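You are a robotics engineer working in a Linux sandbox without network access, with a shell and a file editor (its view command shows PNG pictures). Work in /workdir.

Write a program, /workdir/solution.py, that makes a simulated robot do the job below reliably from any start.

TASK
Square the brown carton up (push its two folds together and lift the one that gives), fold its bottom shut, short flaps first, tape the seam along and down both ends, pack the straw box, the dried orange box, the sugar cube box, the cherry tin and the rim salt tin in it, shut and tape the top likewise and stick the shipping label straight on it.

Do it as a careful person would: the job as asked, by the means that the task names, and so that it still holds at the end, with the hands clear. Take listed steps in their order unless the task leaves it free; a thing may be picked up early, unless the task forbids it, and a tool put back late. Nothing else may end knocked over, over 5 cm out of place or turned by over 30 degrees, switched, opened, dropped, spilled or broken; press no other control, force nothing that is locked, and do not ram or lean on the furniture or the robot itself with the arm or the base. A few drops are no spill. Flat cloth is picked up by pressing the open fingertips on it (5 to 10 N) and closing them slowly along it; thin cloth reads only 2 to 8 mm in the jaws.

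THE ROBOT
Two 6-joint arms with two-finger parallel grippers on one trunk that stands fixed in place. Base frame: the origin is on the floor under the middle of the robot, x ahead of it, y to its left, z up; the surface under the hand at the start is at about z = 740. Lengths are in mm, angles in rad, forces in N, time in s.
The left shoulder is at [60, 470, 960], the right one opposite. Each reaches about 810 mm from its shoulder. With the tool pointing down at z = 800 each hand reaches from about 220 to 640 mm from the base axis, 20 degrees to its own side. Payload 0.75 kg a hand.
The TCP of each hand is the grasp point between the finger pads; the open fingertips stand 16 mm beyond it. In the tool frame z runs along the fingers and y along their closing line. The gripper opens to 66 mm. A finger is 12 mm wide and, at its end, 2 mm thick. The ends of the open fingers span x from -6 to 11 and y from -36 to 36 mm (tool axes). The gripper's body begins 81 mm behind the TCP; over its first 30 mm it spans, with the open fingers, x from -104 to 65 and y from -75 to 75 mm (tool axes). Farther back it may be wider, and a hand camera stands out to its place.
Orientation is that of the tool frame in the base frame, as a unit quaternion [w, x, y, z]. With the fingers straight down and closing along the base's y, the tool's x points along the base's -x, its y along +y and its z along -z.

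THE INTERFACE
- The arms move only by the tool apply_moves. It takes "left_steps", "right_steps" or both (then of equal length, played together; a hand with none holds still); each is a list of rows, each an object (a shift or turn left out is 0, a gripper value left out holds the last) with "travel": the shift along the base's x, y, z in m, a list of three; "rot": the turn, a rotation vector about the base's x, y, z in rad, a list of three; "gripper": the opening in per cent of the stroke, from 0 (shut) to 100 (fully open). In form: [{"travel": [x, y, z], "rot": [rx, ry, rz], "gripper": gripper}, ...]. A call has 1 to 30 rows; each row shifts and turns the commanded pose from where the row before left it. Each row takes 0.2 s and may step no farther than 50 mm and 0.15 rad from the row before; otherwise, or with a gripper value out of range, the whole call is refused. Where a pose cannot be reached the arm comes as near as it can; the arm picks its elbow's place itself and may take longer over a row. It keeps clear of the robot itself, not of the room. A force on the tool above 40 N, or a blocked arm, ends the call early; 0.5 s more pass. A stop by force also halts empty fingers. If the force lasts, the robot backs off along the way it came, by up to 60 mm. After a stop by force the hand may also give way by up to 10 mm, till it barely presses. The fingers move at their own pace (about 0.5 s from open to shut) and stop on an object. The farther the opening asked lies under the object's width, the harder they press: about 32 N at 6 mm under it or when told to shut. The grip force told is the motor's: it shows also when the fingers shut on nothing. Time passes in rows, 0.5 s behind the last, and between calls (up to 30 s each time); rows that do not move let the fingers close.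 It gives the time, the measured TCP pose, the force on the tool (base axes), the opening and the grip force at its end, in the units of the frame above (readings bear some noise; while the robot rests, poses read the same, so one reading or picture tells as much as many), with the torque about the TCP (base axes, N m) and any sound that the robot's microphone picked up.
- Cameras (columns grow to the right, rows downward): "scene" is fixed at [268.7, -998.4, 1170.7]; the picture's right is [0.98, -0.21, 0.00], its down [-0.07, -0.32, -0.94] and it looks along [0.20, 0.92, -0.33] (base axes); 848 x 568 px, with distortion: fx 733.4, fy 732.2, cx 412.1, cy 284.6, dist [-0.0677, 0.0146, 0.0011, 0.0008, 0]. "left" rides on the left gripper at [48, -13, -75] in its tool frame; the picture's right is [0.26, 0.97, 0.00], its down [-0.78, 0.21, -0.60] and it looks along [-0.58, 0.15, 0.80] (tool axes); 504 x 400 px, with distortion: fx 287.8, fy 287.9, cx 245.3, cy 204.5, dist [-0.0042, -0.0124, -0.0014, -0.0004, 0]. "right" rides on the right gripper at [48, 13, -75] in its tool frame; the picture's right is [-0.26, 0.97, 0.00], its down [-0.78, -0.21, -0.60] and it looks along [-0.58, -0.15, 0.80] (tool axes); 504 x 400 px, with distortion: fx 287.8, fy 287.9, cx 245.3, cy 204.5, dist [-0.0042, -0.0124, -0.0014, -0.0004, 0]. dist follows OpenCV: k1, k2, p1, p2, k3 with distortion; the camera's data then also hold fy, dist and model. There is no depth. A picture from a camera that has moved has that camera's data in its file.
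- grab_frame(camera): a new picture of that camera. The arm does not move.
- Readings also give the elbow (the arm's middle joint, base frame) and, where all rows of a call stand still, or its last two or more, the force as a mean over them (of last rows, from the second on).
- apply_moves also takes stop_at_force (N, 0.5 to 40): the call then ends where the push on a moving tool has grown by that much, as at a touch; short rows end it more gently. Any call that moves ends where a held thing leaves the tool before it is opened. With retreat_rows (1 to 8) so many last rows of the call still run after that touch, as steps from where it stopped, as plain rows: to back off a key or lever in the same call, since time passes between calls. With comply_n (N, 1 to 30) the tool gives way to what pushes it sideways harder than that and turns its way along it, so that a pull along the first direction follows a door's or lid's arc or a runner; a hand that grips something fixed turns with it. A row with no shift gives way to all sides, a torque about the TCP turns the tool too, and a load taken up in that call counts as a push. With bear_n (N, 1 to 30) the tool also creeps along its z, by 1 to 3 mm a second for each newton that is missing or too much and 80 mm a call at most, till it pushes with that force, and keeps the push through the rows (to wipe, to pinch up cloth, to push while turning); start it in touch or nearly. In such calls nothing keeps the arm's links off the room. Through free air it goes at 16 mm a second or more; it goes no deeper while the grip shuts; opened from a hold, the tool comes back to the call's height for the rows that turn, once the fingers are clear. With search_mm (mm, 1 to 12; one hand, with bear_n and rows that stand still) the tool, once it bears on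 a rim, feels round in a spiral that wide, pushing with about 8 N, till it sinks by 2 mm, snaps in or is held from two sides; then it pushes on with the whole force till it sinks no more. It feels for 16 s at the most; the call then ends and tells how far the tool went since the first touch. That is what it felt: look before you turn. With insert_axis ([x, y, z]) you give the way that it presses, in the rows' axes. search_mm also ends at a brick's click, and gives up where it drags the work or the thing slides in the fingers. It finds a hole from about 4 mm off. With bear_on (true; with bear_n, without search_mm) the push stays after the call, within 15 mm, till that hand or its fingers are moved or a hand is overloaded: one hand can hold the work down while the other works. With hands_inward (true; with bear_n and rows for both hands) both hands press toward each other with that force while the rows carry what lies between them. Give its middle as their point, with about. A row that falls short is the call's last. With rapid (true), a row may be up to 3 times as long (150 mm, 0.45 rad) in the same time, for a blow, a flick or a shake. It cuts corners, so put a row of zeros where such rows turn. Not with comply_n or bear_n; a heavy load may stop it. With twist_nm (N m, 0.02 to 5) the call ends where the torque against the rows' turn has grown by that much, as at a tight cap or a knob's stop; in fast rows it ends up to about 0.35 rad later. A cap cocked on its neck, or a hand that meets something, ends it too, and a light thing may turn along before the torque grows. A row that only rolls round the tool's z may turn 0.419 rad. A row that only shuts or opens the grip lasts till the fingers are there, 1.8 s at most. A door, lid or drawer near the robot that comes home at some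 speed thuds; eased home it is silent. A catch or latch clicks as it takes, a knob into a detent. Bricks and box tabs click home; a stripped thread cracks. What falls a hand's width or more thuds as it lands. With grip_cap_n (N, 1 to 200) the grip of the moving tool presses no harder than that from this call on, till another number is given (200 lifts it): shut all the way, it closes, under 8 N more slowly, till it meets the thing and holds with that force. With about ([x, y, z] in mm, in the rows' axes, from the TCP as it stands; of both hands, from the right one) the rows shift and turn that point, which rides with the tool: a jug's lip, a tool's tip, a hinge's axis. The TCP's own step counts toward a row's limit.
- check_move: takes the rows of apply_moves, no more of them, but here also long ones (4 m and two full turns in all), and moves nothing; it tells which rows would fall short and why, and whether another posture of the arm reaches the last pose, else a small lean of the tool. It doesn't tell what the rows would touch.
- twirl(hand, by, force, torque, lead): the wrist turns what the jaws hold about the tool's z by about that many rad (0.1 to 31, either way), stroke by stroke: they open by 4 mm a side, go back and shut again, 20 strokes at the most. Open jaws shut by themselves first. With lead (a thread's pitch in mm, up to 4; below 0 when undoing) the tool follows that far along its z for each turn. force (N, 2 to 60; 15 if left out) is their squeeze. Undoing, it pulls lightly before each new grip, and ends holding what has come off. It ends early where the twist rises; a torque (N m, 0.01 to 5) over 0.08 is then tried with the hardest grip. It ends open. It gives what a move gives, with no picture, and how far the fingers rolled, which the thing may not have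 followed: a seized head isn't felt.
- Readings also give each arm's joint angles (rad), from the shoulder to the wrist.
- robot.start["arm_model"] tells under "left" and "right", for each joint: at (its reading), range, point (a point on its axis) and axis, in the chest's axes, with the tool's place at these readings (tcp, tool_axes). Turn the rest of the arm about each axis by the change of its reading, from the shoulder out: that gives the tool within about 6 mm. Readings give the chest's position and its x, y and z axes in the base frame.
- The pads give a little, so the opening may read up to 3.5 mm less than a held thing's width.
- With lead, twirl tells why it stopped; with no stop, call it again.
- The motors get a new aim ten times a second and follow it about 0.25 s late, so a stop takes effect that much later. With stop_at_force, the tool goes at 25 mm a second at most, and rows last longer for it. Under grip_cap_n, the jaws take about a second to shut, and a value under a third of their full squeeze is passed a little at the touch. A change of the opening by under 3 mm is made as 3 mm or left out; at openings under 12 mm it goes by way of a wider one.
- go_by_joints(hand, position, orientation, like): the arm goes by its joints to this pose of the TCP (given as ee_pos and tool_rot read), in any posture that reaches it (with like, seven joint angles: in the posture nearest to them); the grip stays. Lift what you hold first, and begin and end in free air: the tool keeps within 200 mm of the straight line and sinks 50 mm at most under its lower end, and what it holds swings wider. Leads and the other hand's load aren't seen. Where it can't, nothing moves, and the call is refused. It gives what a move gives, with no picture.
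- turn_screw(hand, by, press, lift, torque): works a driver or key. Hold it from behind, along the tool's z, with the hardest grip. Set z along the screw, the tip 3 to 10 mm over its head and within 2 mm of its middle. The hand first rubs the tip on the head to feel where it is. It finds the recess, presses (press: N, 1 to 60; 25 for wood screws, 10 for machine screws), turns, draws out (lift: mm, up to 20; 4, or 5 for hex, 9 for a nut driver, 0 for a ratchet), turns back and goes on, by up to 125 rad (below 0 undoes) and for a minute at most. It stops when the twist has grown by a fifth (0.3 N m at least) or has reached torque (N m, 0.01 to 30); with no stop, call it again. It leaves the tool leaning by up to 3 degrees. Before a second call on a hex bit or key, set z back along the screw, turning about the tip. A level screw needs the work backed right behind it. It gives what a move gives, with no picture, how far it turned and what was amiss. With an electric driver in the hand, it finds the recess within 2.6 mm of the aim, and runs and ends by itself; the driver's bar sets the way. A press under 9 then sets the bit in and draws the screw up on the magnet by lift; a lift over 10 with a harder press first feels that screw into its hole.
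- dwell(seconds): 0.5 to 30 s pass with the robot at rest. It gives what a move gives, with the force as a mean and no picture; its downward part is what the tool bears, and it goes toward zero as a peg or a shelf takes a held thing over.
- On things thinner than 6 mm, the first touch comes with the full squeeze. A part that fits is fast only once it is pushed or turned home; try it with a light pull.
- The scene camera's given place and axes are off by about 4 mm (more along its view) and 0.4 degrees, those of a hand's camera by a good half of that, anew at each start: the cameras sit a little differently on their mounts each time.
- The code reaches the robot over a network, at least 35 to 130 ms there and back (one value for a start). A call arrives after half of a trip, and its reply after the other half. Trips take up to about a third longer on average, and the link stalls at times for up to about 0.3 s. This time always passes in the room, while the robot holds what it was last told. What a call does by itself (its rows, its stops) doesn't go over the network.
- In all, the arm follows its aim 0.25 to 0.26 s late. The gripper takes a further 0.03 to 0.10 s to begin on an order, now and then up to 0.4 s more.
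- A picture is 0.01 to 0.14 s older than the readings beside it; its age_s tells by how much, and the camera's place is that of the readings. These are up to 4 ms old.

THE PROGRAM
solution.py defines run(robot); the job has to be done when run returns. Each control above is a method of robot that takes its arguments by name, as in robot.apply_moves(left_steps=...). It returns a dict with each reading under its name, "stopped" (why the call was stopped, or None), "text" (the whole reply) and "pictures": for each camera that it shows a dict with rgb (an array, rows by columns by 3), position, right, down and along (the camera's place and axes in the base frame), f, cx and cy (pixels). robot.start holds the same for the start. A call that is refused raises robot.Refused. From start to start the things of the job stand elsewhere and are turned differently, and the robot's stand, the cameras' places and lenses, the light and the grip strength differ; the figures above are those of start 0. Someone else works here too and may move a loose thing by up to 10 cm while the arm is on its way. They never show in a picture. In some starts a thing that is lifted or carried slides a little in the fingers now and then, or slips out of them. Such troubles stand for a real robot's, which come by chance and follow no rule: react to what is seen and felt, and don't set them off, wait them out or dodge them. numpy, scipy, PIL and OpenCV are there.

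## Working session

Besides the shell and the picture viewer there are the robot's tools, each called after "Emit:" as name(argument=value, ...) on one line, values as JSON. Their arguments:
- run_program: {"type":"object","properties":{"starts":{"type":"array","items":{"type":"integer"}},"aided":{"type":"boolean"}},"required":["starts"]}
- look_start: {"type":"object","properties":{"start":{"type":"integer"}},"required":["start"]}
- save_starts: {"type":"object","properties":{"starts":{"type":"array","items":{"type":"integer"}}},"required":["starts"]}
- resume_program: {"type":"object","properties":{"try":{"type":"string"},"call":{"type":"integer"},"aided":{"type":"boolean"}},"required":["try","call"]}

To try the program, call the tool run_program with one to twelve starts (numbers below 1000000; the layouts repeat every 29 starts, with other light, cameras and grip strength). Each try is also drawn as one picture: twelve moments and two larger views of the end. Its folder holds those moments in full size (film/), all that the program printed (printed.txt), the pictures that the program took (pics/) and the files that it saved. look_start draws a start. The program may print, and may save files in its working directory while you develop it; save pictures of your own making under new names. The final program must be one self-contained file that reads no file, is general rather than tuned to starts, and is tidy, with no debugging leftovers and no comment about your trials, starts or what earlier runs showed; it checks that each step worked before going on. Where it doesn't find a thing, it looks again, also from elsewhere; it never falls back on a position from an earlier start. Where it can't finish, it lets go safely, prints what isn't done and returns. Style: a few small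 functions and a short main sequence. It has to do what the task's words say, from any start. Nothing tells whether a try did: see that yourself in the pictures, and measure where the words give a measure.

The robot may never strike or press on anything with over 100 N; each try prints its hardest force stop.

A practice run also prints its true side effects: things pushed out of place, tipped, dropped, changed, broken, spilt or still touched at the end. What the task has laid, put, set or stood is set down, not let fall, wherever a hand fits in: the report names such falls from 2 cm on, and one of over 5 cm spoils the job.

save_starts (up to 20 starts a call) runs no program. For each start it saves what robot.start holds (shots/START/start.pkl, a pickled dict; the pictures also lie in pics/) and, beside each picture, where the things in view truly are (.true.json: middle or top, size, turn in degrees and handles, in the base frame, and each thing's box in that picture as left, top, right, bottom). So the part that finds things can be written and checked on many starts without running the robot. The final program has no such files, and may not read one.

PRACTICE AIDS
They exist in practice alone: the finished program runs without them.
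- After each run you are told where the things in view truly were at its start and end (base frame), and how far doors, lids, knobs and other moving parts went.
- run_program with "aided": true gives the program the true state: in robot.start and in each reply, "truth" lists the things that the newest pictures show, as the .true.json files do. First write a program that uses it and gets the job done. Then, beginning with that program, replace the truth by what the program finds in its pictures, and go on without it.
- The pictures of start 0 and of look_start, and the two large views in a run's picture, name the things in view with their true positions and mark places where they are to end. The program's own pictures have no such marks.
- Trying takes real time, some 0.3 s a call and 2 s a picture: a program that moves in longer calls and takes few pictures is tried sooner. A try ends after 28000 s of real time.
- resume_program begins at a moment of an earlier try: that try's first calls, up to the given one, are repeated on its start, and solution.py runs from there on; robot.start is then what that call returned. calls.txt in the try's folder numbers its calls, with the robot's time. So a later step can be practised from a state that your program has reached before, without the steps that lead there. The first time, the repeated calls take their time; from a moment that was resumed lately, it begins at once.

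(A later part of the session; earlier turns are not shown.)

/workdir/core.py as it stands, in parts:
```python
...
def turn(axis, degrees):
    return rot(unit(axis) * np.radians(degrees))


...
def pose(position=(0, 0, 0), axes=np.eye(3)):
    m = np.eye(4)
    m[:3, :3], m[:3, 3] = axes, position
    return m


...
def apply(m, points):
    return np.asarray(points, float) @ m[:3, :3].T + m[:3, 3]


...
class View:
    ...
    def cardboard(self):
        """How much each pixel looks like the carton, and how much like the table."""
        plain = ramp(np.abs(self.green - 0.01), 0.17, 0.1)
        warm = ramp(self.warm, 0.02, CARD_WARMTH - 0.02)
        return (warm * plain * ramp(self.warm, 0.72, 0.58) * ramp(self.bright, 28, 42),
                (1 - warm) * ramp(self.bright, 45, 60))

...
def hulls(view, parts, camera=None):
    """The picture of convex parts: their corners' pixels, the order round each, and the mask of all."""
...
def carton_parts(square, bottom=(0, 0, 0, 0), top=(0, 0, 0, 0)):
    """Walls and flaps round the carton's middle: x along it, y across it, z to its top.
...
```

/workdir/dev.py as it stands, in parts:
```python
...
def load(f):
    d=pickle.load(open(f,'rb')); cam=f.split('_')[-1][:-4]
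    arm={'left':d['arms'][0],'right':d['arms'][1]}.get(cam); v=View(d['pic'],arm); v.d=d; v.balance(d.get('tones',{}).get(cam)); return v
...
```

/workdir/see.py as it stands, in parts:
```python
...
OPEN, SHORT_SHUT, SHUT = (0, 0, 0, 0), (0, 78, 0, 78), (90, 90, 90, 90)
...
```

```bash
cd /workdir && cat runs/092_start11/log.txt | cut -c1-210
```

```text
survey agreement 0.79
#53 straw  seen true [314.0, 294.0, 753.0] 51.0 tilt 0  est [310.9 297.3  52.1] score 0.55 m 0.62
#55 dried  seen true [441.0, 288.0, 757.0] -171.0 tilt 0  est [436.5 292.2   9.6] score 0.42 m 0.42
#57 sugar  seen true [576.0, 175.0, 755.0] 166.0 tilt 0  est [573.4 180.7 -13.6] score 0.92 m 1.00
#59 cherry seen true [422.0, 422.0, 760.0] -68.0 tilt 0  est [417.8 427.8   6.9] score 0.50 m 0.53
#61 rim sa seen true [553.0, 364.0, 754.0] -127.0 tilt 0  est [548.9 369.8   3.6] score 0.32 m 0.50
#63 tape g seen true [464.0, -330.0, 769.0] 5.0 tilt 0  est [ 466.6 -324.1    5.9] score 0.90 m 0.98
#65 shippi seen true [564.0, -554.0, 815.0] -58.0 tilt 0  est [ 568.6 -547.3   32.9] score 0.88 m 0.53
== mark bench at call 65
#68 sugar  seen true [576.0, 175.0, 755.0] 166.0 tilt 0  est [572.4 180.5 -13.9] score 0.84 m 1.04
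#74 sugar  gripped true [576.0, 175.0, 755.0] 166.0 tilt 0  w 45.5 e [ 0.3  0.5 -1.1] F [-13.   9.   2.] held [572.8 181.  753.9]
#76 sugar  lifted true [576.0, 176.0, 979.0] 166.0 tilt 1  w 45.1 e [ 1.1  1.9 -1.5] F [-1.  1. -7.] held [573.4 182.5 978.5]
#80 sugar  over true [478.0, 203.0, 789.0] 120.0 tilt 0  w 45.1 e [ 0.5 -0.7 -0.2] F [ 4. -1.  3.]
#81 sugar  down true [482.0, 194.0, 756.0] 120.0 tilt 0  w 45.1 e [-1.1 -0.2 -0.3] F [-8.  6.  4.]
#83 sugar  left true [482.0, 194.0, 755.0] 119.0 tilt 0  w 59.1 e [-1.1  0.3 -0.2] F [-11.   6.  -4.]
== mark cleared at call 86
  locate 0.87 []
#89 located [393.5 -59.8 746.3] 27.6 sq 1.9 [] m 0.87 | #89  front [357.0, 11.0, 742.0] -63.0 0 in [317.0, -9.0, 828.0] -63.0 lw=2.0
#99 down -1.1000000000000005 front [354.0, 15.0, 742.0] -63.0 0 in [315.0, -6.0, 829.0] -63.0 lw=2.0
#102 25 front [357.0, 14.0, 742.0] -63.0 0 in [317.0, -7.0, 829.0] -63.0 lw=23.9
#103 35 front [357.0, 15.0, 743.0] -63.0 0 in [318.0, -6.0, 830.0] -63.0 lw=35.1
#103  l p[312 147 759] e[ 4.3 -1.  -1.5] er[-0.  -0.3  0.1] F[-1  5 -9] w0.0 q[0.8 0.5 2.1 0.9 0.3 1.6]
#103  r p[ 502 -187  868] e[ 6.4 -4.7 10.1] er[ 0.1 -1.7  0.5] F[14 -7  4] w66.1 q[ 0.4  0.6  1.5  0.6  1.  -2.8]
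apart 4.295423491419492
#105 85 front [356.0, 13.0, 745.0] -62.0 1 in [318.0, -10.0, 832.0] -62.0 lw=88.0
#105  r p[437 -74 944] e[ 4.8 -1.9 13.2] er[ 0.9 -1.1 -0.5] F[ -9 -10   7] w65.8 q[ 0.6  0.5  1.4  0.5  1.  -2.6]
#107 back front [354.0, 15.0, 742.0] -62.0 0 in [315.0, -6.0, 829.0] -62.0 lw=37.9
  locate 0.82 []
#112 located [386.  -46.  783.5] 27.9 sq 28.0 [] m 0.82 | #112  front [353.0, 16.0, 742.0] -63.0 0 in [313.0, -5.0, 828.0] -63.0 lw=28.7
#117 85 front [353.0, 18.0, 745.0] -63.0 1 in [314.0, -1.0, 832.0] -63.0 lw=86.3
#117  r p[420 -77 930] e[ 3.5 -3.4  5.9] er[ 0.3 -0.7 -0.2] F[ -6 -10   0] w66.1 q[ 0.7  0.4  1.5  0.5  1.  -2.6]
#120 105 front [353.0, 21.0, 742.0] -64.0 1 in [314.0, 2.0, 829.0] -64.0 lB=6 lw=106.3
#122 135 front [374.0, 26.0, 742.0] -68.0 0 in [333.0, 9.0, 828.0] -68.0 kB=-1 lB=4 lw=135.0
#122  r p[366  22 871] e[ 4.8 -1.3  8.8] er[ 0.4 -0.9 -0.1] F[ -4 -10   7] w66.1 q[ 1.1  0.6  1.4 -0.3  0.7 -1.6]
  locate 0.74 []
#129 located [370.4  38.4 828.4] 22.3 sq 93.8 [] m 0.74 | #129  front [374.0, 29.0, 742.0] -68.0 0 in [333.0, 12.0, 828.0] -68.0 kB=-1 lB=1 lw=93.5 rw=93.5
== mark square at call 129
#130 above =
#134 near =
#136 grip front [373.0, 36.0, 742.0] -68.0 0 in [332.0, 20.0, 828.0] -68.0 kB=-1 lB=1 lw=88.9 rw=88.9
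#137 lifted front [370.0, 37.0, 832.0] -68.0 1 in [329.0, 21.0, 919.0] -68.0 kB=-1 lB=1 lw=87.5 rw=87.5
#137  l p[313 164 972] e[-0.9 -0.6 -1.6] er[ 0.2 -0.1 -0.7] F[-8 16 -8] w0.0 q[ 0.4  0.1  2.3  1.7  1.1 -2.4]
#137  r p[421 -96 966] e[ 2.8 -1.8 -1.2] er[ 0.3  0.3 -0.8] F[  5 -15  -7] w65.8 q[0.4 0.6 1.7 1.6 1.3 0.1]
#138 turned front [331.0, -7.0, 858.0] -77.0 45 in [360.0, -4.0, 951.0] -77.0 kB=-1 lB=1 lw=86.9 rw=86.9
#139 turned front [325.0, -38.0, 921.0] -86.0 90 in [411.0, -31.0, 966.0] -86.0 kB=-1 lB=1 lw=88.2 rw=88.2
#140 down front [325.0, -38.0, 879.0] -86.0 90 in [411.0, -32.0, 923.0] -86.0 kB=-1 lB=1 lw=88.3 rw=88.3
#140  l p[457 113 891] e[2.6 0.9 2.8] er[-0.2 -0.3  0. ] F[-4 16  3] w0.0 q[ 0.4  0.6  1.7  1.7  1.1 -2.4]
#140  r p[ 467 -171  883] e[ 1.8 -2.1  1.1] er[-0.2 -0.2 -0.2] F[-10 -16   3] w65.8 q[0.2 0.8 1.6 1.5 1.5 1.5]
#142 free front [326.0, -37.0, 876.0] -86.0 90 in [412.0, -31.0, 921.0] -86.0 kB=-1 lB=1 lw=87.1 rw=87.1
  locate 0.82 []
#145 located [412.1 -30.1 877. ] 4.5 sq 0 [] m 0.82 | #145  =
== mark stood at call 145
  locate 0.81 []
#148 located [411.9 -29.9 877. ] 4.4 sq 92.4 [-1. -2.  0.  0.] m 0.81 | #148  =
#149 above =
#153 near =
#154 fold front [324.0, -38.0, 876.0] -86.0 90 in [411.0, -32.0, 921.0] -86.0 fB=-2 lB=127 lw=87.7 rB=128 rw=87.7
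#156 off front [324.0, -39.0, 876.0] -86.0 90 in [411.0, -32.0, 921.0] -86.0 kB=-1 fB=-1 lB=76 lw=87.7 rB=78 rw=87.7
== mark short at call 156
  locate 0.64 [np.float64(0.66), np.float64(0.61), np.float64(0.63)]
#159 located [410.2 -30.6 877. ] 4.6 sq 91.6 [-1. 78. -1. 78.] m 0.64 | #159  =
#164 pinched 2.4 front [327.0, -39.0, 877.0] -86.0 90 in [414.0, -32.0, 921.0] -86.0 kB=-1 fT=1 lB=76 lw=87.8 rB=78 rw=87.8
#165 swivelled front [367.0, -146.0, 876.0] -32.0 90 in [413.0, -72.0, 921.0] -32.0 kB=-1 fT=1 lB=76 lw=87.6 rB=78 rw=87.6
#167 let go =
  locate 0.84 [np.float64(0.69), np.float64(0.76), np.float64(0.59)]
#170 located [414.7 -68.2 877. ] 58.9 sq 92.2 [-2. 77. -2. 78.] m 0.84 | #170  =
== mark swivelled at call 170
#171 above =
#176 wedged front [367.0, -146.0, 876.0] -32.0 90 in [413.0, -72.0, 921.0] -32.0 kB=-1 lB=96 lw=87.7 rB=102 rw=87.7
#179 drag front [364.0, -142.0, 877.0] -33.0 90 in [412.0, -70.0, 922.0] -33.0 kB=41 kT=3 lB=98 lw=87.7 rB=104 rw=87.7
#181 first shut front [361.0, -145.0, 876.0] -36.0 90 in [413.0, -75.0, 921.0] -36.0 kB=90 fT=2 lB=91 lw=88.0 rB=90
#186 helping front [361.0, -146.0, 876.0] -36.0 90 in [412.0, -76.0, 921.0] -36.0 kB=90 lB=91 lw=87.9 rB=90 rw=87.9
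#191 aside front [361.0, -146.0, 876.0] -36.0 90 in [412.0, -76.0, 921.0] -36.0 kB=90 lB=90 lw=87.9 rB=90 rw=87.9
#199 drag front [351.0, -158.0, 875.0] -36.0 90 in [403.0, -88.0, 920.0] -36.0 kB=90 fB=45 lB=90 lw=87.9 rB=90 rw=87.9
#200 second shut front [359.0, -148.0, 876.0] -36.0 90 in [410.0, -78.0, 921.0] -36.0 kB=90 fB=88 lB=90 lw=87.9 rB=90 rw=87.9
#202 left off front [359.0, -147.0, 876.0] -36.0 90 in [411.0, -78.0, 921.0] -36.0 kB=90 fB=88 lB=90 lw=87.9 rB=90 rw=87.9
#205 clamped front [360.0, -147.0, 876.0] -36.0 90 in [411.0, -77.0, 921.0] -36.0 kB=90 fB=90 lB=90 lw=87.9 rB=90 rw=87.9
#205  l p[367 -34 938] e[-0.2 -1.6  5.6] er[-0.8  0.2  0.3] F[ 5 -4 20] w0.0 q[0.8 0.5 1.6 1.6 0.7 1.1]
#207 off front [361.0, -145.0, 876.0] -36.0 90 in [412.0, -75.0, 921.0] -36.0 kB=89 fB=90 fT=2 lB=90 lw=87.9 rB=90
== mark long at call 207
  locate 0.76 [np.float64(0.61), np.float64(0.73), np.float64(0.61)]
#211 located [413.5 -72.6 877. ] 54.2 sq 92.0 [89. 86. 91. 88.] m 0.76 | #211  =
#213 tape g seen true [467.0, -355.0, 769.0] -16.0 tilt 0 STALE est [ 469.5 -348.7  -14.6] score 0.90 m 0.98
#217 gripped gun [467.0, -355.0, 769.0] -16.0 0 740.0 grip at [-50.5 -11.   -3.9] beta 12.2 w 22.0 F 12.3 e [-1. -0. -2.] [-0.31  0.45 -2.24] 
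#219 tight gun [500.0, -364.0, 838.0] -16.0 30 736.0 grip at [-54.8 -10.8  -9.9] beta 41.9 w 21.7 F 32.8 e [ 1. -1. -1.] [-0.17  0.76 -2.45] 
#220 lifted gun [486.0, -360.0, 939.0] -16.0 61 790.0 grip at [-53.5 -11.2 -12.6] beta 47.0 w 21.7 F 32.7 e [-1. -1. -0.] [ 0.12  1.62 -2.68] 
#222 hanging gun [410.0, -439.0, 1026.0] 60.0 97 870.0 grip at [-52.2 -22.9 -14.8] beta 47.6 w 21.7 F 33.0 e [-0. -2. -0.] [ 0.89  1.26 -1.54] 
in hand (array([-52.07, -18.51, -10.46,   0.55,  47.87]), np.float64(0.43842364532019706))
== mark gun at call 223
#225 to [-152   55   10] beta 47 roller -162 51 across 5 psi 10 F 6 -9 e [0. 1. 5.] #225  front [361.0, -145.0, 876.0] -36.0 90 in [412.0, -75.0, 921.0] -36.0 kB=89 fB=90 lB=90 lw=87.9 rB=90
#227 to [-136   55   10] beta 47 roller -144 57 across 8 psi 10 F -7 1 e [ 0. -0. -3.] #227  =
#228 to [-136   55   10] beta 47 roller -144 56 across 7 psi 13 F -11 -1 e [10. -3. -3.] #228  =
  #229 >> ['heard: rip']
#229 to [-136    8   12] beta 47 roller -146 10 across 5 psi 16 F -5 -10 e [11. -3. -3.] #229  =
#230 to [-108  -15   16] beta 47 roller -117 -13 across 5 psi 16 F -5 2 e [ 2. -1. -2.] #230  =
  #231 >> ['heard: rip']
#231 to [-108  -12   16] beta 47 roller -119 -10 across 6 psi 17 F -2 9 e [ 2.  0. -1.] #231  front [361.0, -145.0, 876.0] -36.0 90 in [412.0, -75.0, 921.0] -36.0 kB=90 fB=90 lB=90 lw=87.9 rB=90
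  #232 >> ['heard: rip']
#232 to [-60 -12  20] beta 48 roller -76 -11 across 5 psi 22 F -1 4 e [-1.  1. -3.] #232  front [360.0, -146.0, 876.0] -36.0 90 in [412.0, -76.0, 921.0] -36.0 kB=90 fB=90 lB=90 lw=87.9 rB=90
  #238 >> ['heard: rip, rip, rip, rip']
#238 to [110 -12  52] beta 46 roller 94 -11 across 8 psi 55 F -9 -3 e [ 2.  2. -8.] #238  front [361.0, -145.0, 876.0] -36.0 90 in [412.0, -75.0, 921.0] -36.0 kB=90 kT=2 fB=90 lB=90 lw=87.9 rB=90
#239 to [137  16  55] beta 46 roller 130 14 across 4 psi 55 F 2 -0 e [3. 2. 3.] #239  =
  #240 >> ['heard: rip']
#240 to [136  16  55] beta 46 roller 129 27 across 5 psi 52 F 8 -5 e [-3.  1. -4.] #240  =
  #241 >> ['heard: rip']
#241 to [136  68  55] beta 46 roller 129 71 across 7 psi 51 F 9 2 e [-8.  1.  7.] #241  =
#242 to [156 -35  38] beta 46 roller 153 -34 across 6 psi 35 F -11 -12 e [-1.  3.  4.] #242  =
  #243 >> ['heard: snap']
rips 9 True
#247 back gun [487.0, -334.0, 940.0] -2.0 61 791.0 grip at [-55.5 -10.1 -11.4] beta 46.8 w 22.0 F 32.3 e [-1. -1.  3.] [ 0.06  1.67 -2.91] 
#248 nose down gun [503.0, -333.0, 842.0] 0.0 32 736.0 grip at [-55.6 -10.3 -10.8] beta 44.9 w 22.0 F 33.0 e [ 2. -0.  5.] [-0.1   0.74 -2.77] 
#250 lying gun [466.0, -333.0, 770.0] 1.0 1 739.0 grip at [-49.5 -10.6  -3.3] beta 13.1 w 22.0 F 13.6 e [-2. -1. -1.] [-0.18  0.42 -2.65] 
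#252 let go gun [466.0, -334.0, 769.0] 1.0 0 740.0 grip at [-49.1 -10.2 142.6] beta 12.5 w 45.8 F 0.1 e [-2. -1. -0.] [-0.1   0.86 -2.76] 
  locate 0.76 [np.float64(0.75), np.float64(0.64), np.float64(0.63)]
#258 located [413.9 -71.5 877. ] 54.1 sq 91.8 [86. 86. 84. 86.] m 0.76 | #258  front [361.0, -145.0, 876.0] -36.0 90 in [412.0, -75.0, 921.0] -36.0 kB=90 fB=90 fT=2 lB=90 lw=87.9 rB=90 rw=87.9
== mark taped at call 258
#259 above front [361.0, -145.0, 876.0] -36.0 90 in [412.0, -75.0, 921.0] -36.0 kB=90 kT=2 fB=90 lB=90 lw=87.9 rB=90 rw=87.9
#263 near front [361.0, -145.0, 876.0] -36.0 90 in [412.0, -75.0, 921.0] -36.0 kB=90 kT=2 fB=90 fT=2 lB=90 rB=90 rw=87.9
#265 grip front [364.0, -142.0, 877.0] -37.0 90 in [416.0, -73.0, 922.0] -37.0 kB=90 kT=2 fB=90 lB=90 rB=90 rw=87.9
#266 lifted front [363.0, -141.0, 945.0] -37.0 90 in [415.0, -72.0, 989.0] -37.0 kB=90 kT=2 fB=90 lB=90 rB=90 rw=87.9
#266  l p[485  11 914] e[4.9 4.8 0.7] er[-0.1  0.1  0.8] F[21  5 -6] w0.0 q[ 0.6  0.8  1.4  1.7  0.9 -2.1]
#266  r p[ 350 -155  916] e[0.5 0.8 0.4] er[ 0.5 -0.3  0.1] F[ -3  -7 -10] w65.8 q[0.6 0.3 2.5 2.7 1.1 0.7]
#267 turned front [363.0, -99.0, 918.0] -102.0 89 in [353.0, -2.0, 920.0] -102.0 kB=90 kT=2 fB=90 lB=90 rB=90 rw=87.9
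#268 turned front [393.0, -60.0, 881.0] 173.0 85 in [397.0, 31.0, 844.0] 173.0 kB=90 kT=2 fB=90 lB=90 rB=90 rw=87.9
#269 down front [406.0, -62.0, 792.0] 175.0 89 in [414.0, 26.0, 749.0] 175.0 kB=90 kT=2 fB=90 lB=90 rB=90 rw=87.9
#269  l p[403 136 829] e[ 2.5  3.9 -1.1] er[0.6 0.  0.7] F[-8 21  5] w0.0 q[ 0.4  0.7  2.   1.8  1.1 -2.7]
#269  r p[404 -79 826] e[ 2.  -0.9  7.7] er[ 0.8 -0.9  0.5] F[ -9 -21  10] w66.1 q[ 0.5  0.8  1.8  2.   1.2 -2.2]
#271 free front [407.0, -63.0, 792.0] 175.0 90 in [414.0, 24.0, 748.0] 175.0 kT=1 fB=90 lw=87.9 rw=87.9
== mark flipped at call 271
  locate 0.86 []
  locate 0.87 []
#277 located [409.5  28.5 792.8] 85.8 sq 88.7 [2. 1. 1. 0.] m 0.87 | #277  front [407.0, -63.0, 792.0] 175.0 90 in [414.0, 24.0, 748.0] 175.0 kB=90 kT=1 fB=90 rw=87.9
== mark upright at call 278
#281 straw  seen true [314.0, 294.0, 753.0] 51.0 tilt 0  est [310.3 296.4  51.7] score 0.80 m 0.93
#286 straw  gripped true [312.0, 295.0, 753.0] 51.0 tilt 0  w 35.0 e [-2.4 -0.3 -0.9] F [-1. -0.  2.] held [307.9 296.1 752.1]
#288 straw  lifted true [314.0, 295.0, 978.0] 51.0 tilt 0  w 33.9 e [ 0.2 -0.4 -0.9] F [-1.  2. -6.] held [310.5 296.  977.1]
#292 straw  over true [451.0, 55.0, 810.0] 175.0 tilt 20  w 33.9 e [ 0.3 -0.9  0.4] F [ 1. -3.  3.]
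#293 straw  down true [450.0, 55.0, 771.0] 175.0 tilt 20  w 33.9 e [-0.3 -1.6  2.1] F [ 4. -4.  3.]
#295 straw  left true [450.0, 61.0, 760.0] 175.0 tilt 0  w 47.9 e [ 0.4 -0.4 -0.2] F [-13.  18.  -7.]
  inside straw box 0.132
#300 dried  seen true [441.0, 288.0, 757.0] -171.0 tilt 0  est [438.7 292.2   9.5] score 0.73 m 0.99
#304 dried  gripped true [440.0, 288.0, 757.0] -171.0 tilt 0  w 51.1 e [-1.8 -0.  -1.7] F [ 3. -0.  5.] held [436.9 292.1 755.3]
#306 dried  lifted true [441.0, 288.0, 983.0] -171.0 tilt 0  w 50.0 e [-0.7 -0.6  0.2] F [-2.  1. -6.] held [438.1 291.5 982.2]
#315 dried  over true [473.0, -13.0, 815.0] -5.0 tilt 20  w 50.0 e [-0.2 -0.1 -1. ] F [ 2. -2.  3.]
#316 dried  down true [474.0, -13.0, 777.0] -5.0 tilt 20  w 50.0 e [0.5 0.3 0.8] F [ 2. -2.  3.]
#318 dried  left true [474.0, -18.0, 764.0] -6.0 tilt 0  w 64.0 e [-1.3 -1.3  1.5] F [-10.  17.  -6.]
  inside dried orange box 0.059
#323 sugar  seen true [483.0, 195.0, 755.0] 118.0 tilt 0  est [480.7 197.8 -61.5] score 0.88 m 0.75
#328 sugar  gripped true [481.0, 194.0, 755.0] 118.0 tilt 0  w 45.5 e [-1.5 -1.3 -1.2] F [ 2. -2.  5.] held [479.2 196.5 753.8]
#330 sugar  lifted true [480.0, 194.0, 980.0] 118.0 tilt 0  w 45.1 e [-0.9 -0.4 -0.6] F [-1.  1. -7.] held [479.8 197.5 979.4]
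#333 sugar  over true [389.0, -7.0, 811.0] -5.0 tilt 18  w 45.1 e [ 0.   0.2 -0.2] F [ 4. -7. -0.]
#334 sugar  down true [390.0, -7.0, 771.0] -5.0 tilt 19  w 45.1 e [-0.6 -0.2 -0.8] F [ 3. -3.  2.]
#336 sugar  left true [391.0, -9.0, 761.0] -6.0 tilt 4  w 59.1 e [-1.2 -1.6  0.1] F [-2.  2. -6.]
  inside sugar cube box 0.081
#342 cherry seen true [422.0, 422.0, 760.0] -68.0 tilt 0  est [416.5 426.2   7.9] score 0.72 m 0.79
#346 cherry gripped true [423.0, 423.0, 760.0] -68.0 tilt 0  w 50.8 e [2.5 0.3 0.7] F [-5.  1.  2.] held [419.1 426.4 760.7]
#348 cherry lifted true [419.0, 425.0, 982.0] -68.0 tilt 0  w 50.4 e [-1.3  1.8 -2.3] F [-1.  0. -7.] held [415.2 428.  982.7]
#355 cherry over true [318.0, -6.0, 818.0] 79.0 tilt 23  w 50.4 e [-0.8 -0.6 -0.3] F [-10.  13.   0.]
#356 cherry down true [319.0, -7.0, 779.0] 79.0 tilt 23  w 50.4 e [ 0.1 -1.7  1.6] F [ 4. -3.  3.]
#358 cherry left true [318.0, -14.0, 767.0] 74.0 tilt 0  w 64.4 e [-0.9  1.2  0.3] F [-1.  2. -6.]
  inside cherry tin 0.034
#363 rim sa seen true [553.0, 364.0, 754.0] -127.0 tilt 0  est [549.6 369.3   9.6] score 0.33 m 0.48
#369 rim sa gripped true [553.0, 365.0, 754.0] -127.0 tilt 0  w 52.5 e [1.4 0.9 0.2] F [-8.  2.  4.] held [551.  370.1 754.2]
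#371 rim sa lifted true [551.0, 366.0, 976.0] -127.0 tilt 0  w 51.8 e [-0.8  1.6 -2.4] F [-1.  0. -6.] held [548.7 370.9 976.6]
#376 rim sa over true [348.0, 66.0, 810.0] 37.0 tilt 20  w 51.8 e [ 0.2 -0.2 -0.2] F [-11.  17.  -1.]
#377 rim sa down true [347.0, 67.0, 772.0] 37.0 tilt 20  w 51.8 e [-1.2  0.1  0.9] F [ 3. -6.  2.]
#379 rim sa left true [348.0, 70.0, 761.0] 39.0 tilt 0  w 65.8 e [ 0.9  0.8 -0.5] F [-12.  18.  -7.]
  inside rim salt tin 0.027
== mark filled at call 381
  locate 0.86 []
#384 located [409.3  28.6 792.8] 85.7 sq 88.7 [2. 1. 1. 0.] m 0.86 | #384  =
#388 pinched 2.4 front [407.0, -63.0, 792.0] 175.0 90 in [414.0, 24.0, 748.0] 175.0 kT=1 fB=90 lB=90 lw=87.9 rw=87.9
#390 swivelled front [326.0, -39.0, 793.0] 93.0 90 in [412.0, -35.0, 748.0] 93.0 kT=1 fB=90 lB=90 lw=87.9 rw=87.9
#392 let go front [326.0, -39.0, 792.0] 93.0 90 in [412.0, -35.0, 748.0] 93.0 kT=1 fB=90 lw=87.9 rw=87.9
  locate 0.72 []
#395 located [411.8 -27.3 792.8] 2.7 sq 87.4 [2. 1. 0. 1.] m 0.72 | #395  front [326.0, -39.0, 792.0] 93.0 90 in [412.0, -35.0, 748.0] 93.0 kT=1 lB=90 lw=87.9 rB=90 rw=87.9
#396 above =
#399 near =
#400 fold front [326.0, -39.0, 792.0] 93.0 90 in [412.0, -35.0, 748.0] 93.0 kB=90 lB=90 lT=127 lw=87.9 rB=90 rT=126 rw=87.9
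#402 off front [326.0, -39.0, 792.0] 93.0 90 in [412.0, -35.0, 748.0] 93.0 lT=78 lw=87.9 rB=90 rT=77 rw=87.9
== mark short2 at call 402
  locate 0.74 [np.float64(0.74), np.float64(0.7), np.float64(0.7)]
#405 located [411.3 -27.1 792.8] 3.0 sq 87.3 [ 1. 78.  0. 78.] m 0.74 | #405  front [326.0, -39.0, 792.0] 93.0 90 in [412.0, -35.0, 748.0] 93.0 lB=90 lT=78 lw=87.9 rB=90 rT=77 rw=87.9
#409 pinched 2.4 front [327.0, -39.0, 792.0] 93.0 90 in [414.0, -35.0, 748.0] 93.0 fB=90 lT=78 lw=87.9 rB=90 rT=77 rw=87.9
#411 swivelled front [373.0, -153.0, 793.0] 148.0 90 in [420.0, -79.0, 748.0] 148.0 fB=90 lT=78 lw=87.9 rB=90 rT=77 rw=87.9
#413 let go front [373.0, -153.0, 792.0] 148.0 90 in [420.0, -79.0, 748.0] 148.0 fB=90 lT=78 lw=87.9 rT=77 rw=87.9
  locate 0.8 [np.float64(0.82), np.float64(0.74), np.float64(0.73)]
#416 located [415.8 -72.8 792.8] 58.7 sq 87.7 [-1. 78. -1. 78.] m 0.8 | #416  front [373.0, -153.0, 792.0] 148.0 90 in [420.0, -79.0, 748.0] 148.0 lT=78 lw=87.9 rT=77 rw=87.9
== mark swivelled2 at call 416
#417 above front [373.0, -153.0, 792.0] 148.0 90 in [420.0, -79.0, 748.0] 148.0 fB=90 lT=78 lw=87.9 rT=77 rw=87.9
#422 wedged front [373.0, -153.0, 792.0] 148.0 90 in [419.0, -79.0, 748.0] 148.0 kB=90 fB=90 lB=90 lT=102 rT=97
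#425 drag front [373.0, -153.0, 793.0] 148.0 90 in [419.0, -79.0, 748.0] 148.0 kB=90 kT=37 fB=90 lB=90 lT=103 rT=98
#427 first shut front [368.0, -149.0, 792.0] 146.0 90 in [416.0, -76.0, 748.0] 146.0 kT=90 fB=90 lT=90 rB=90 rT=91 rw=87.9
#432 helping front [368.0, -149.0, 792.0] 146.0 90 in [416.0, -77.0, 748.0] 146.0 kT=90 lT=90 lw=87.9 rB=90 rT=91 rw=87.9
#438 aside front [368.0, -149.0, 792.0] 146.0 90 in [416.0, -77.0, 748.0] 146.0 kT=90 lT=90 lw=87.9 rB=90 rT=90 rw=87.9
#446 drag front [368.0, -149.0, 792.0] 146.0 90 in [416.0, -77.0, 748.0] 146.0 kB=90 kT=90 fT=35 lT=90 rB=90 rT=90 rw=87.9
#447 second shut front [368.0, -149.0, 792.0] 146.0 90 in [416.0, -77.0, 748.0] 146.0 kT=90 fT=88 lT=90 lw=87.9 rB=90 rT=90 rw=87.9
#449 left off front [368.0, -149.0, 792.0] 146.0 90 in [416.0, -77.0, 748.0] 146.0 kT=90 fT=88 lB=90 lT=90 lw=87.9 rT=90 rw=87.9
#452 clamped front [368.0, -149.0, 792.0] 146.0 90 in [416.0, -77.0, 748.0] 146.0 kT=90 fT=90 lT=90 lw=87.9 rB=90 rT=90 rw=87.9
#452  l p[368 -40 854] e[-0.3 -2.9  5.9] er[-0.9 -0.2 -0.1] F[-2  2 19] w0.0 q[0.8 0.7 1.6 1.8 0.7 0.8]
#454 off front [368.0, -149.0, 792.0] 146.0 90 in [416.0, -77.0, 748.0] 146.0 kB=90 kT=89 fB=90 fT=90 rB=90 rT=90 rw=87.9
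== mark long2 at call 454
  locate 0.95 [np.float64(0.94), np.float64(0.8), np.float64(0.89)]
#458 located [411.8 -70.9 792.8] 57.0 sq 87.7 [92. 89. 91. 88.] m 0.95 | #458  =
#460 tape g seen true [466.0, -334.0, 769.0] 1.0 tilt 0 STALE est [ 468.3 -328.     1.7] score 0.89 m 0.98
#465 gripped gun [466.0, -333.0, 769.0] 1.0 0 740.0 grip at [-48.1 -10.6  -2.9] beta 12.1 w 22.0 F 12.1 e [-1. -0. -1.] [-0.19  0.41 -2.64] 
#467 tight gun [501.0, -334.0, 838.0] 0.0 30 735.0 grip at [-54.  -10.2  -8.4] beta 42.7 w 21.7 F 32.8 e [ 2. -1.  1.] [-0.1   0.74 -2.78] 
#468 lifted gun [489.0, -334.0, 941.0] 0.0 58 795.0 grip at [-52.7 -10.8  -8.9] beta 44.0 w 21.7 F 32.7 e [ 2. -2.  1.] [ 0.06  1.68 -2.91] 
#470 hanging gun [413.0, -441.0, 1030.0] 64.0 94 874.0 grip at [-51.7 -22.1 -11.5] beta 44.1 w 21.7 F 32.4 e [ 3. -4.  2.] [ 0.89  1.27 -1.54] 
in hand (array([-51.95, -18.25,  -7.56,   0.45,  43.72]), np.float64(0.4114583333333333))
== mark gun2 at call 471
#473 to [-152   55   10] beta 44 roller -165 48 across 0 psi 10 F -1 0 e [-2. -0.  7.] #473  front [368.0, -149.0, 792.0] 146.0 90 in [416.0, -77.0, 748.0] 146.0 kB=90 kT=89 fT=90 rB=90 rT=90 rw=87.9
#475 to [-136   55   10] beta 44 roller -147 56 across 4 psi 10 F -8 -4 e [-2.  0. -2.] #475  =
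  #476 >> ['heard: rip']
#476 to [-136   55   10] beta 44 roller -145 57 across 3 psi 12 F -9 -5 e [ 9. -3. -2.] #476  =
  #477 >> ['heard: snap, rip']
#477 to [-136    8   12] beta 44 roller -143 9 across -1 psi 14 F -5 -11 e [ 9. -4. -2.] #477  =
#478 to [-108  -15   16] beta 44 roller -119 -16 across -1 psi 16 F -5 -2 e [-1. -2.  2.] #478  =
  #479 >> ['heard: rip']
#479 to [-108  -12   16] beta 44 roller -116 -10 across 4 psi 16 F -2 7 e [ 0.  0. -1.] #479  front [368.0, -149.0, 792.0] 146.0 90 in [416.0, -77.0, 748.0] 146.0 kB=90 kT=90 fT=90 rB=90 rT=90 rw=87.9
  #480 >> ['heard: rip']
#480 to [-60 -12  20] beta 44 roller -75 -10 across 4 psi 21 F -3 5 e [-2.  1. -2.] #480  =
  #486 >> ['heard: rip, rip, rip, rip, rip']
#486 to [110 -12  52] beta 44 roller 95 -10 across 1 psi 54 F -7 -1 e [-1.  2. -6.] #486  front [368.0, -149.0, 792.0] 146.0 90 in [416.0, -77.0, 748.0] 146.0 kB=90 kT=90 fT=90 lT=90 rT=90 rw=87.9
#487 to [137  16  55] beta 44 roller 131 13 across -3 psi 54 F 1 0 e [2. 2. 4.] #487  =
  #488 >> ['heard: rip']
#488 to [136  16  55] beta 44 roller 128 19 across -3 psi 53 F 12 -2 e [-3. -0.  1.] #488  =
  #489 >> ['heard: rip, snap, rip']
#489 to [136  68  55] beta 44 roller 129 71 across -2 psi 51 F 7 1 e [-6.  1.  4.] #489  =
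  #490 >> ['heard: snap']
#490 to [156 -35  38] beta 44 roller 153 -33 across -4 psi 36 F -0 -9 e [2. 1. 1.] #490  =
rips 12 True
#495 back gun [487.0, -334.0, 941.0] 0.0 61 791.0 grip at [-53.9 -10.5  -9.6] beta 48.1 w 21.7 F 33.2 e [ 2. -2.  4.] [ 0.06  1.68 -2.91] 
#496 nose down gun [503.0, -332.0, 842.0] 0.0 32 735.0 grip at [-54.8 -10.3  -8. ] beta 45.1 w 22.0 F 32.4 e [4. 0. 7.] [-0.1   0.74 -2.78] 
#498 lying gun [468.0, -334.0, 770.0] 1.0 1 739.0 grip at [-49.1 -10.5  -1.4] beta 13.0 w 22.0 F 13.9 e [ 1. -2.  0.] [-0.18  0.42 -2.66] 
#500 let go gun [467.0, -333.0, 769.0] 1.0 0 740.0 grip at [-47.4 -11.1 144.6] beta 12.5 w 45.8 F 0.0 e [ 1. -1.  2.] [-0.1   0.87 -2.76] STALE
  locate 0.84 [np.float64(0.85), np.float64(0.7), np.float64(0.74)]
#505 located [412.4 -69.7 792.8] 57.2 sq 87.9 [89. 86. 83. 86.] m 0.84 | #505  front [368.0, -149.0, 792.0] 146.0 90 in [416.0, -77.0, 748.0] 146.0 kT=90 fT=90 lT=90 lw=87.9 rT=90 rw=87.9
== mark taped2 at call 505
#508 shippi seen true [564.0, -554.0, 815.0] -58.0 tilt 0  est [ 568.7 -546.9   32.6] score 0.87 m 0.52
askew -15 0.25
#514 label pinched [565.0, -553.0, 819.0] -57.0 tilt 0 [815.0, 824.0]   e [ 1. -1.  4.] F [-14.   3.  13.] [ 3. -0.  0.]
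#515 label peeled [558.0, -555.0, 961.0] -57.0 tilt 34 [932.0, 990.0]   e [ 1.  1. -0.] F [-2. -0. -6.] [ 3. -1.  0.]
#516 label hover [354.0, -89.0, 923.0] 57.0 tilt 58 [874.0, 971.0]   e [-0. -1.  1.] F [-10.  -6.  -2.] [ 2. -0.  0.]
label [-1.94  0.6   2.89 58.84] 0.9240506329113924
#522 label laid [381.0, -99.0, 860.0] 55.0 tilt 1 [845.0, 875.0]   e [0. 1. 7.] F [ 0. -2. 10.] [-1.  0.  2.]
#522  l p[342 -74 991] e[-1.2 -0.6 -2. ] er[ 0.1 -0.4 -0.4] F[-1  0  2] w44.1 q[ 1.2  0.5  1.3 -0.3  0.6  0.4]
#536 label held -11.3 [381.0, -100.0, 859.0] 55.0 tilt 1 [844.0, 874.0]   e [1. 1. 6.] F [-0. -1. 11.] [-1.  0. 12.]
#540 label dabbed [382.0, -100.0, 859.0] 55.0 tilt 0 [844.0, 874.0] {}  e [2. 1. 6.] F [-2. -1.  9.] [ 1. -2.  9.]
#541 label opened [383.0, -101.0, 858.0] 55.0 tilt 0 [844.0, 871.0]   e [-0. -0.  1.] F [12.  5. -3.] [-1. -0. 10.]
#542 label drawn [387.0, -104.0, 845.0] 55.0 tilt 0 [844.0, 846.0]   e [ 1. -0.  0.] F [-1. -1. -5.] [-1.  1. 10.]
#542  l p[380 -96 864] e[ 2.5 -1.3 12.2] er[-1.6 -0.6  0.4] F[-1  1 10] w44.1 q[ 1.1  0.7  1.3 -0.3  0.4  0.4]
#550 label dabbed [388.0, -105.0, 845.0] 55.0 tilt 0 [845.0, 845.0] {}  e [ 2. -2.  1.] F [5. 2. 2.] [ 0. -3.  9.]
#560 label dabbed [394.0, -100.0, 845.0] 58.0 tilt 0 [845.0, 845.0] {}  e [ 1. -2.  1.] F [3. 1. 2.] [-2.  2. 12.]
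label [ -7.61 -10.73   1.26  -0.63] 1.0
label off by 13.15642861817011 1.2645269193146884
DONE
```

```bash
cd /workdir && sed -n 1,200p runs/092_start9/log.txt | grep -v "^#[0-9]* \(straw\|dried\|sugar\|cherry\|rim\)" | cut -c1-190 | head -70; grep -v "^#[0-9]* \(straw\|dried\|sugar\|cherry\|rim\)" runs/092_start0/log.txt | grep -B7 -A3 "Trying" | cut -c1-190 | head -70
```

```text
survey agreement 0.93
#63 tape g seen true [564.0, -213.0, 769.0] 5.0 tilt 0  est [ 559.6 -213.4    4.7] score 0.89 m 0.97
#65 shippi seen true [615.0, -355.0, 815.0] -90.0 tilt 0  est [ 610.8 -355.4    0.2] score 0.89 m 0.38
== mark bench at call 65
== mark cleared at call 110
  locate 0.82 []
#113 located [521.5  98.3 747.3] -0.2 sq 2.5 [] m 0.82 | #113  front [525.0, 185.0, 742.0] -90.0 0 in [480.0, 185.0, 828.0] -90.0 lw=2.0
#125 down -1.1000000000000005 front [525.0, 188.0, 745.0] -90.0 2 in [481.0, 186.0, 832.0] -90.0 lw=2.0
#128 25 front [527.0, 191.0, 746.0] -89.0 2 in [483.0, 187.0, 833.0] -89.0 lw=24.6
#129 35 front [526.0, 193.0, 747.0] -89.0 3 in [481.0, 188.0, 834.0] -89.0 lw=36.2
#129  l p[492 326 759] e[-0.6  2.9 -1.6] er[ 0.2  0.2 -0. ] F[ 9  7 -7] w0.0 q[0.2 0.7 1.7 0.6 0.8 1.3]
#129  r p[515 -58 868] e[ 5.2 -1.  10.3] er[ 0.2 -1.4  0.5] F[ 6 -7  1] w66.0 q[ 0.7  0.7  1.2  0.3  0.8 -1.8]
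apart 3.8503754009067093
#131 85 front [529.0, 24.0, 749.0] -89.0 3 in [485.0, 18.0, 836.0] -89.0 lw=86.6
#131  r p[ 510 -103  946] e[ 5.  -2.2 15.1] er[ 0.9 -1.4 -0.3] F[10  5  7] w65.7 q[ 0.6  0.5  1.3  0.3  0.8 -2.1]
#133 back front [531.0, 22.0, 754.0] -89.0 6 in [479.0, 17.0, 836.0] -89.0 fB=3 lw=36.7 rB=2 rT=2
  locate 0.94 []
#138 located [525.7 -34.  794.3] 2.8 sq 36.6 [] m 0.94 | #138  front [526.0, 35.0, 742.0] -87.0 0 in [481.0, 33.0, 828.0] -87.0 lw=36.0 rB=1 rw=36.0
#145 85 front [529.0, -64.0, 743.0] -85.0 1 in [484.0, -67.0, 830.0] -85.0 lw=86.8 rB=1 rT=1 rw=86.8
#145  r p[ 548 -179  925] e[ 0.8 -1.2  0.9] er[-0.3  0.  -0.1] F[-2 -3 -5] w66.0 q[ 0.4  0.5  1.3  0.4  0.9 -2.3]
#148 105 front [530.0, -63.0, 743.0] -86.0 1 in [487.0, -67.0, 831.0] -86.0 lw=107.3 rB=1 rT=1 rw=107.3
#150 135 front [532.0, -62.0, 742.0] -87.0 0 in [487.0, -65.0, 829.0] -87.0 fT=1 lw=135.0 rB=1 rw=135.0
#150  r p[540 -67 871] e[2.2 0.8 8.6] er[ 0.4 -0.8  0.4] F[-10 -12   5] w66.0 q[ 0.8  0.8  1.1 -0.4  0.8 -1.5]
  locate 0.91 []
#157 located [527.  -57.8 828.4] 2.6 sq 93.6 [] m 0.91 | #157  front [530.0, -63.0, 742.0] -87.0 0 in [486.0, -65.0, 828.0] -87.0 lw=93.7 rB=1 rw=93.7
== mark square at call 157
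#158 above =
#162 near =
  #164 >> ['stopped in row 4 (right hand): the force on the tool passed its limit at 40 N (the readings are from after the stop); the commanded pose is now the measured one']
Trying again, as a move was cut short (stopped in row 4 (right hand): the force on the tool passed its limit at 40 N (the readings are from after the stop); the commanded pose is now the mea
  locate 0.9 []
#174 located [528.7 -62.2 828.6] 1.7 sq 88.8 [] m 0.9 | #174  front [532.0, -60.0, 742.0] -88.0 0 in [487.0, -61.0, 828.0] -88.0 lw=88.8 rB=1 rw=88.8
#175 above =
#179 near =
  #180 >> ['stopped in row 2 (right hand): the force on the tool passed its limit at 40 N (the readings are from after the stop); the commanded pose is now the measured one']
Trying again, as a move was cut short (stopped in row 2 (right hand): the force on the tool passed its limit at 40 N (the readings are from after the stop); the commanded pose is now the mea
  locate 0.87 []
#190 located [528.9 -62.3 828.6] 1.7 sq 88.7 [] m 0.87 | #190  =
#191 above =
#195 near =
  #196 >> ['stopped in row 2 (right hand): the force on the tool passed its limit at 41 N (the readings are from after the stop); the commanded pose is now the measured one']
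FAILED a move was cut short (stopped in row 2 (right hand): the force on the tool passed its limit at 41 N (the readings are from after the stop); the commanded pose is now the measured one)
#129 located [478.6 -51.  746.5] 0.0 sq 2.0 [] m 0.81 | #129  front [475.0, 35.0, 742.0] -90.0 0 in [430.0, 35.0, 828.0] -90.0 lw=2.0 rw=2.0
#142 down -2.8000000000000007 front [476.0, 40.0, 742.0] -90.0 0 in [431.0, 40.0, 828.0] -90.0 lw=2.0 rw=2.0
#145 25 front [486.0, 45.0, 759.0] -91.0 8 in [443.0, 58.0, 846.0] -91.0 lw=2.2 rw=2.2
#146 35 front [486.0, 51.0, 769.0] -90.0 13 in [442.0, 70.0, 854.0] -90.0 lw=2.2 rw=2.2
#146  l p[470 181 758] e[ 6.9  8.1 -0.5] er[ 0.2 -0.3  0.4] F[ 2 13 -7] w0.0 q[0.5 0.7 1.6 0.6 0.7 1.6]
#146  r p[ 490 -216  861] e[ 7.5 -9.3  3.4] er[-0.8 -1.4  0.9] F[ 11 -14   0] w65.9 q[ 0.4  0.4  1.8  0.6  0.7 -2.4]
apart 17.393780177882697
Trying again, as the carton's folds did not give.
  locate 0.83 []
#157 located [487.3 -46.5 746.6] -1.2 sq 2.1 [] m 0.83 | #157  front [485.0, 40.0, 742.0] -91.0 0 in [440.0, 41.0, 828.0] -91.0 lw=2.0 rw=2.0
#168 down -2.8000000000000007 front [485.0, 43.0, 742.0] -91.0 0 in [440.0, 44.0, 829.0] -91.0 lw=2.0 rw=2.0
--
  locate 0.73 [np.float64(0.75), np.float64(0.69), np.float64(0.7)]
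#226 located [415.5 -30.8 877. ] 4.5 sq 92.3 [ 2. 78.  0. 79.] m 0.73 | #226  =
#232 pinched 2.2 front [325.0, -33.0, 877.0] -85.0 90 in [411.0, -26.0, 921.0] -85.0 fT=2 lB=77 lw=87.9 rB=78 rw=87.9
#236 swivelled front [369.0, -142.0, 876.0] -31.0 90 in [414.0, -67.0, 921.0] -31.0 lB=77 lw=87.7 rB=78 rw=87.7
#238 let go front [370.0, -141.0, 876.0] -31.0 90 in [414.0, -67.0, 921.0] -31.0 lB=77 lw=87.7 rB=78 rw=87.7
  locate 0.71 [np.float64(0.76), np.float64(0.72), np.float64(0.7)]
#241 located [420.5 -69.5 877. ] 58.8 sq 91.6 [ 2. 14. -1. 79.] m 0.76 | #241  =
Trying again, as a short flap did not stay folded.
  locate 0.69 [np.float64(0.72), np.float64(0.68), np.float64(0.69)]
#251 located [420.3 -69.2 877. ] 58.7 sq 91.6 [ 2. 13.  1.  7.] m 0.69 | #251  =
#257 pinched 2.2 front [370.0, -141.0, 877.0] -31.0 90 in [414.0, -66.0, 921.0] -31.0 lB=77 lw=87.7 rB=78 rw=87.7
--
  locate 0.89 [np.float64(0.89), np.float64(0.73), np.float64(0.75)]
#668 located [421.4 -76.1 792.8] 58.8 sq 87.9 [92. 86. 87. 91.] m 0.89 | #668  front [376.0, -151.0, 792.0] 149.0 90 in [420.0, -76.0, 748.0] 149.0 kT=90 fT=90 lT=90 lw=88.3 rB=90 rT=90 rw=8
== mark taped2 at call 668
#671 shippi seen true [565.0, -505.0, 815.0] -90.0 tilt 0  est [ 568.5 -508.3   -0.2] score 0.93 m 0.87
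askew -15 0.25
#680 label pinched [566.0, -505.0, 821.0] -90.0 tilt 0 [815.0, 826.0]   e [ 2. -0.  4.] F [-16.   3.  12.] [ 3. -0.  1.]
#681 label peeled [556.0, -507.0, 962.0] -90.0 tilt 33 [933.0, 990.0]   e [-1. -3. -1.] F [-1.  1. -7.] [4. 0. 1.]
Trying again, as a move was cut short (it found no way there; nothing moved).
Trying again, as the shipping label was not found.
FAILED the shipping label was not found
```

```bash
cd /workdir && cat > t20.py <<'EOF'
from dev import *
from see import *
import glob,re
H={'open':OPEN,'r':(0,0,0,78),'l':(0,78,0,0),'short':SHORT_SHUT,'sprung':(50,80,50,80),'sb':(0,80,50,80),'sf':(50,80,0,80),'shut':SHUT,'f50':(50,90,90,90),'k50':(90,90,50,90)}
def overlap(views,parts): return [(hulls(v,parts)[2]*np.subtract(*v.cardboard())).sum() for v in views]
for run in sys.argv[1:]:
    for l in open(f'runs/{run}/log.txt'):
        m=re.match(r'#(\d+) located \[(.*?)\] (\S+) sq (\S+) \[(.+?)\]',l)
        if not m: continue
        n=int(m[1]); p=np.array(m[2].split(),float); C=pose(p,turn(Z,float(m[3])+90)); sq=float(m[4]); fl=np.array(m[5].split(),float)
        fs=[f for k in range(n-3,n+1) for f in glob.glob(f'runs/{run}/p_{k:03d}_*.pkl')][-2:]
        V=[load(f) for f in fs]; low=[90*(p[2]<810)]*4
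        s={k:sum(overlap(V,apply(C,carton_parts(sq,low,h)))) for k,h in H.items()}; b=max(s.values())
        print(run[-2:],n,fl.astype(int),' '.join(f'{k}:{v-b:.0f}' for k,v in s.items()))
EOF
python3 t20.py 092_start0 092_start11 092_start24
```

```text
Traceback (most recent call last):
  File "/workdir/t20.py", line 10, in <module>
    n=int(m[1]); p=np.array(m[2].split(),float); C=pose(p,turn(Z,float(m[3])+90)); sq=float(m[4]); fl=np.array(m[5].split(),float)
                                                                                                      ~~~~~~~~^^^^^^^^^^^^^^^^^^^^
ValueError: could not convert string to float: ']'
```

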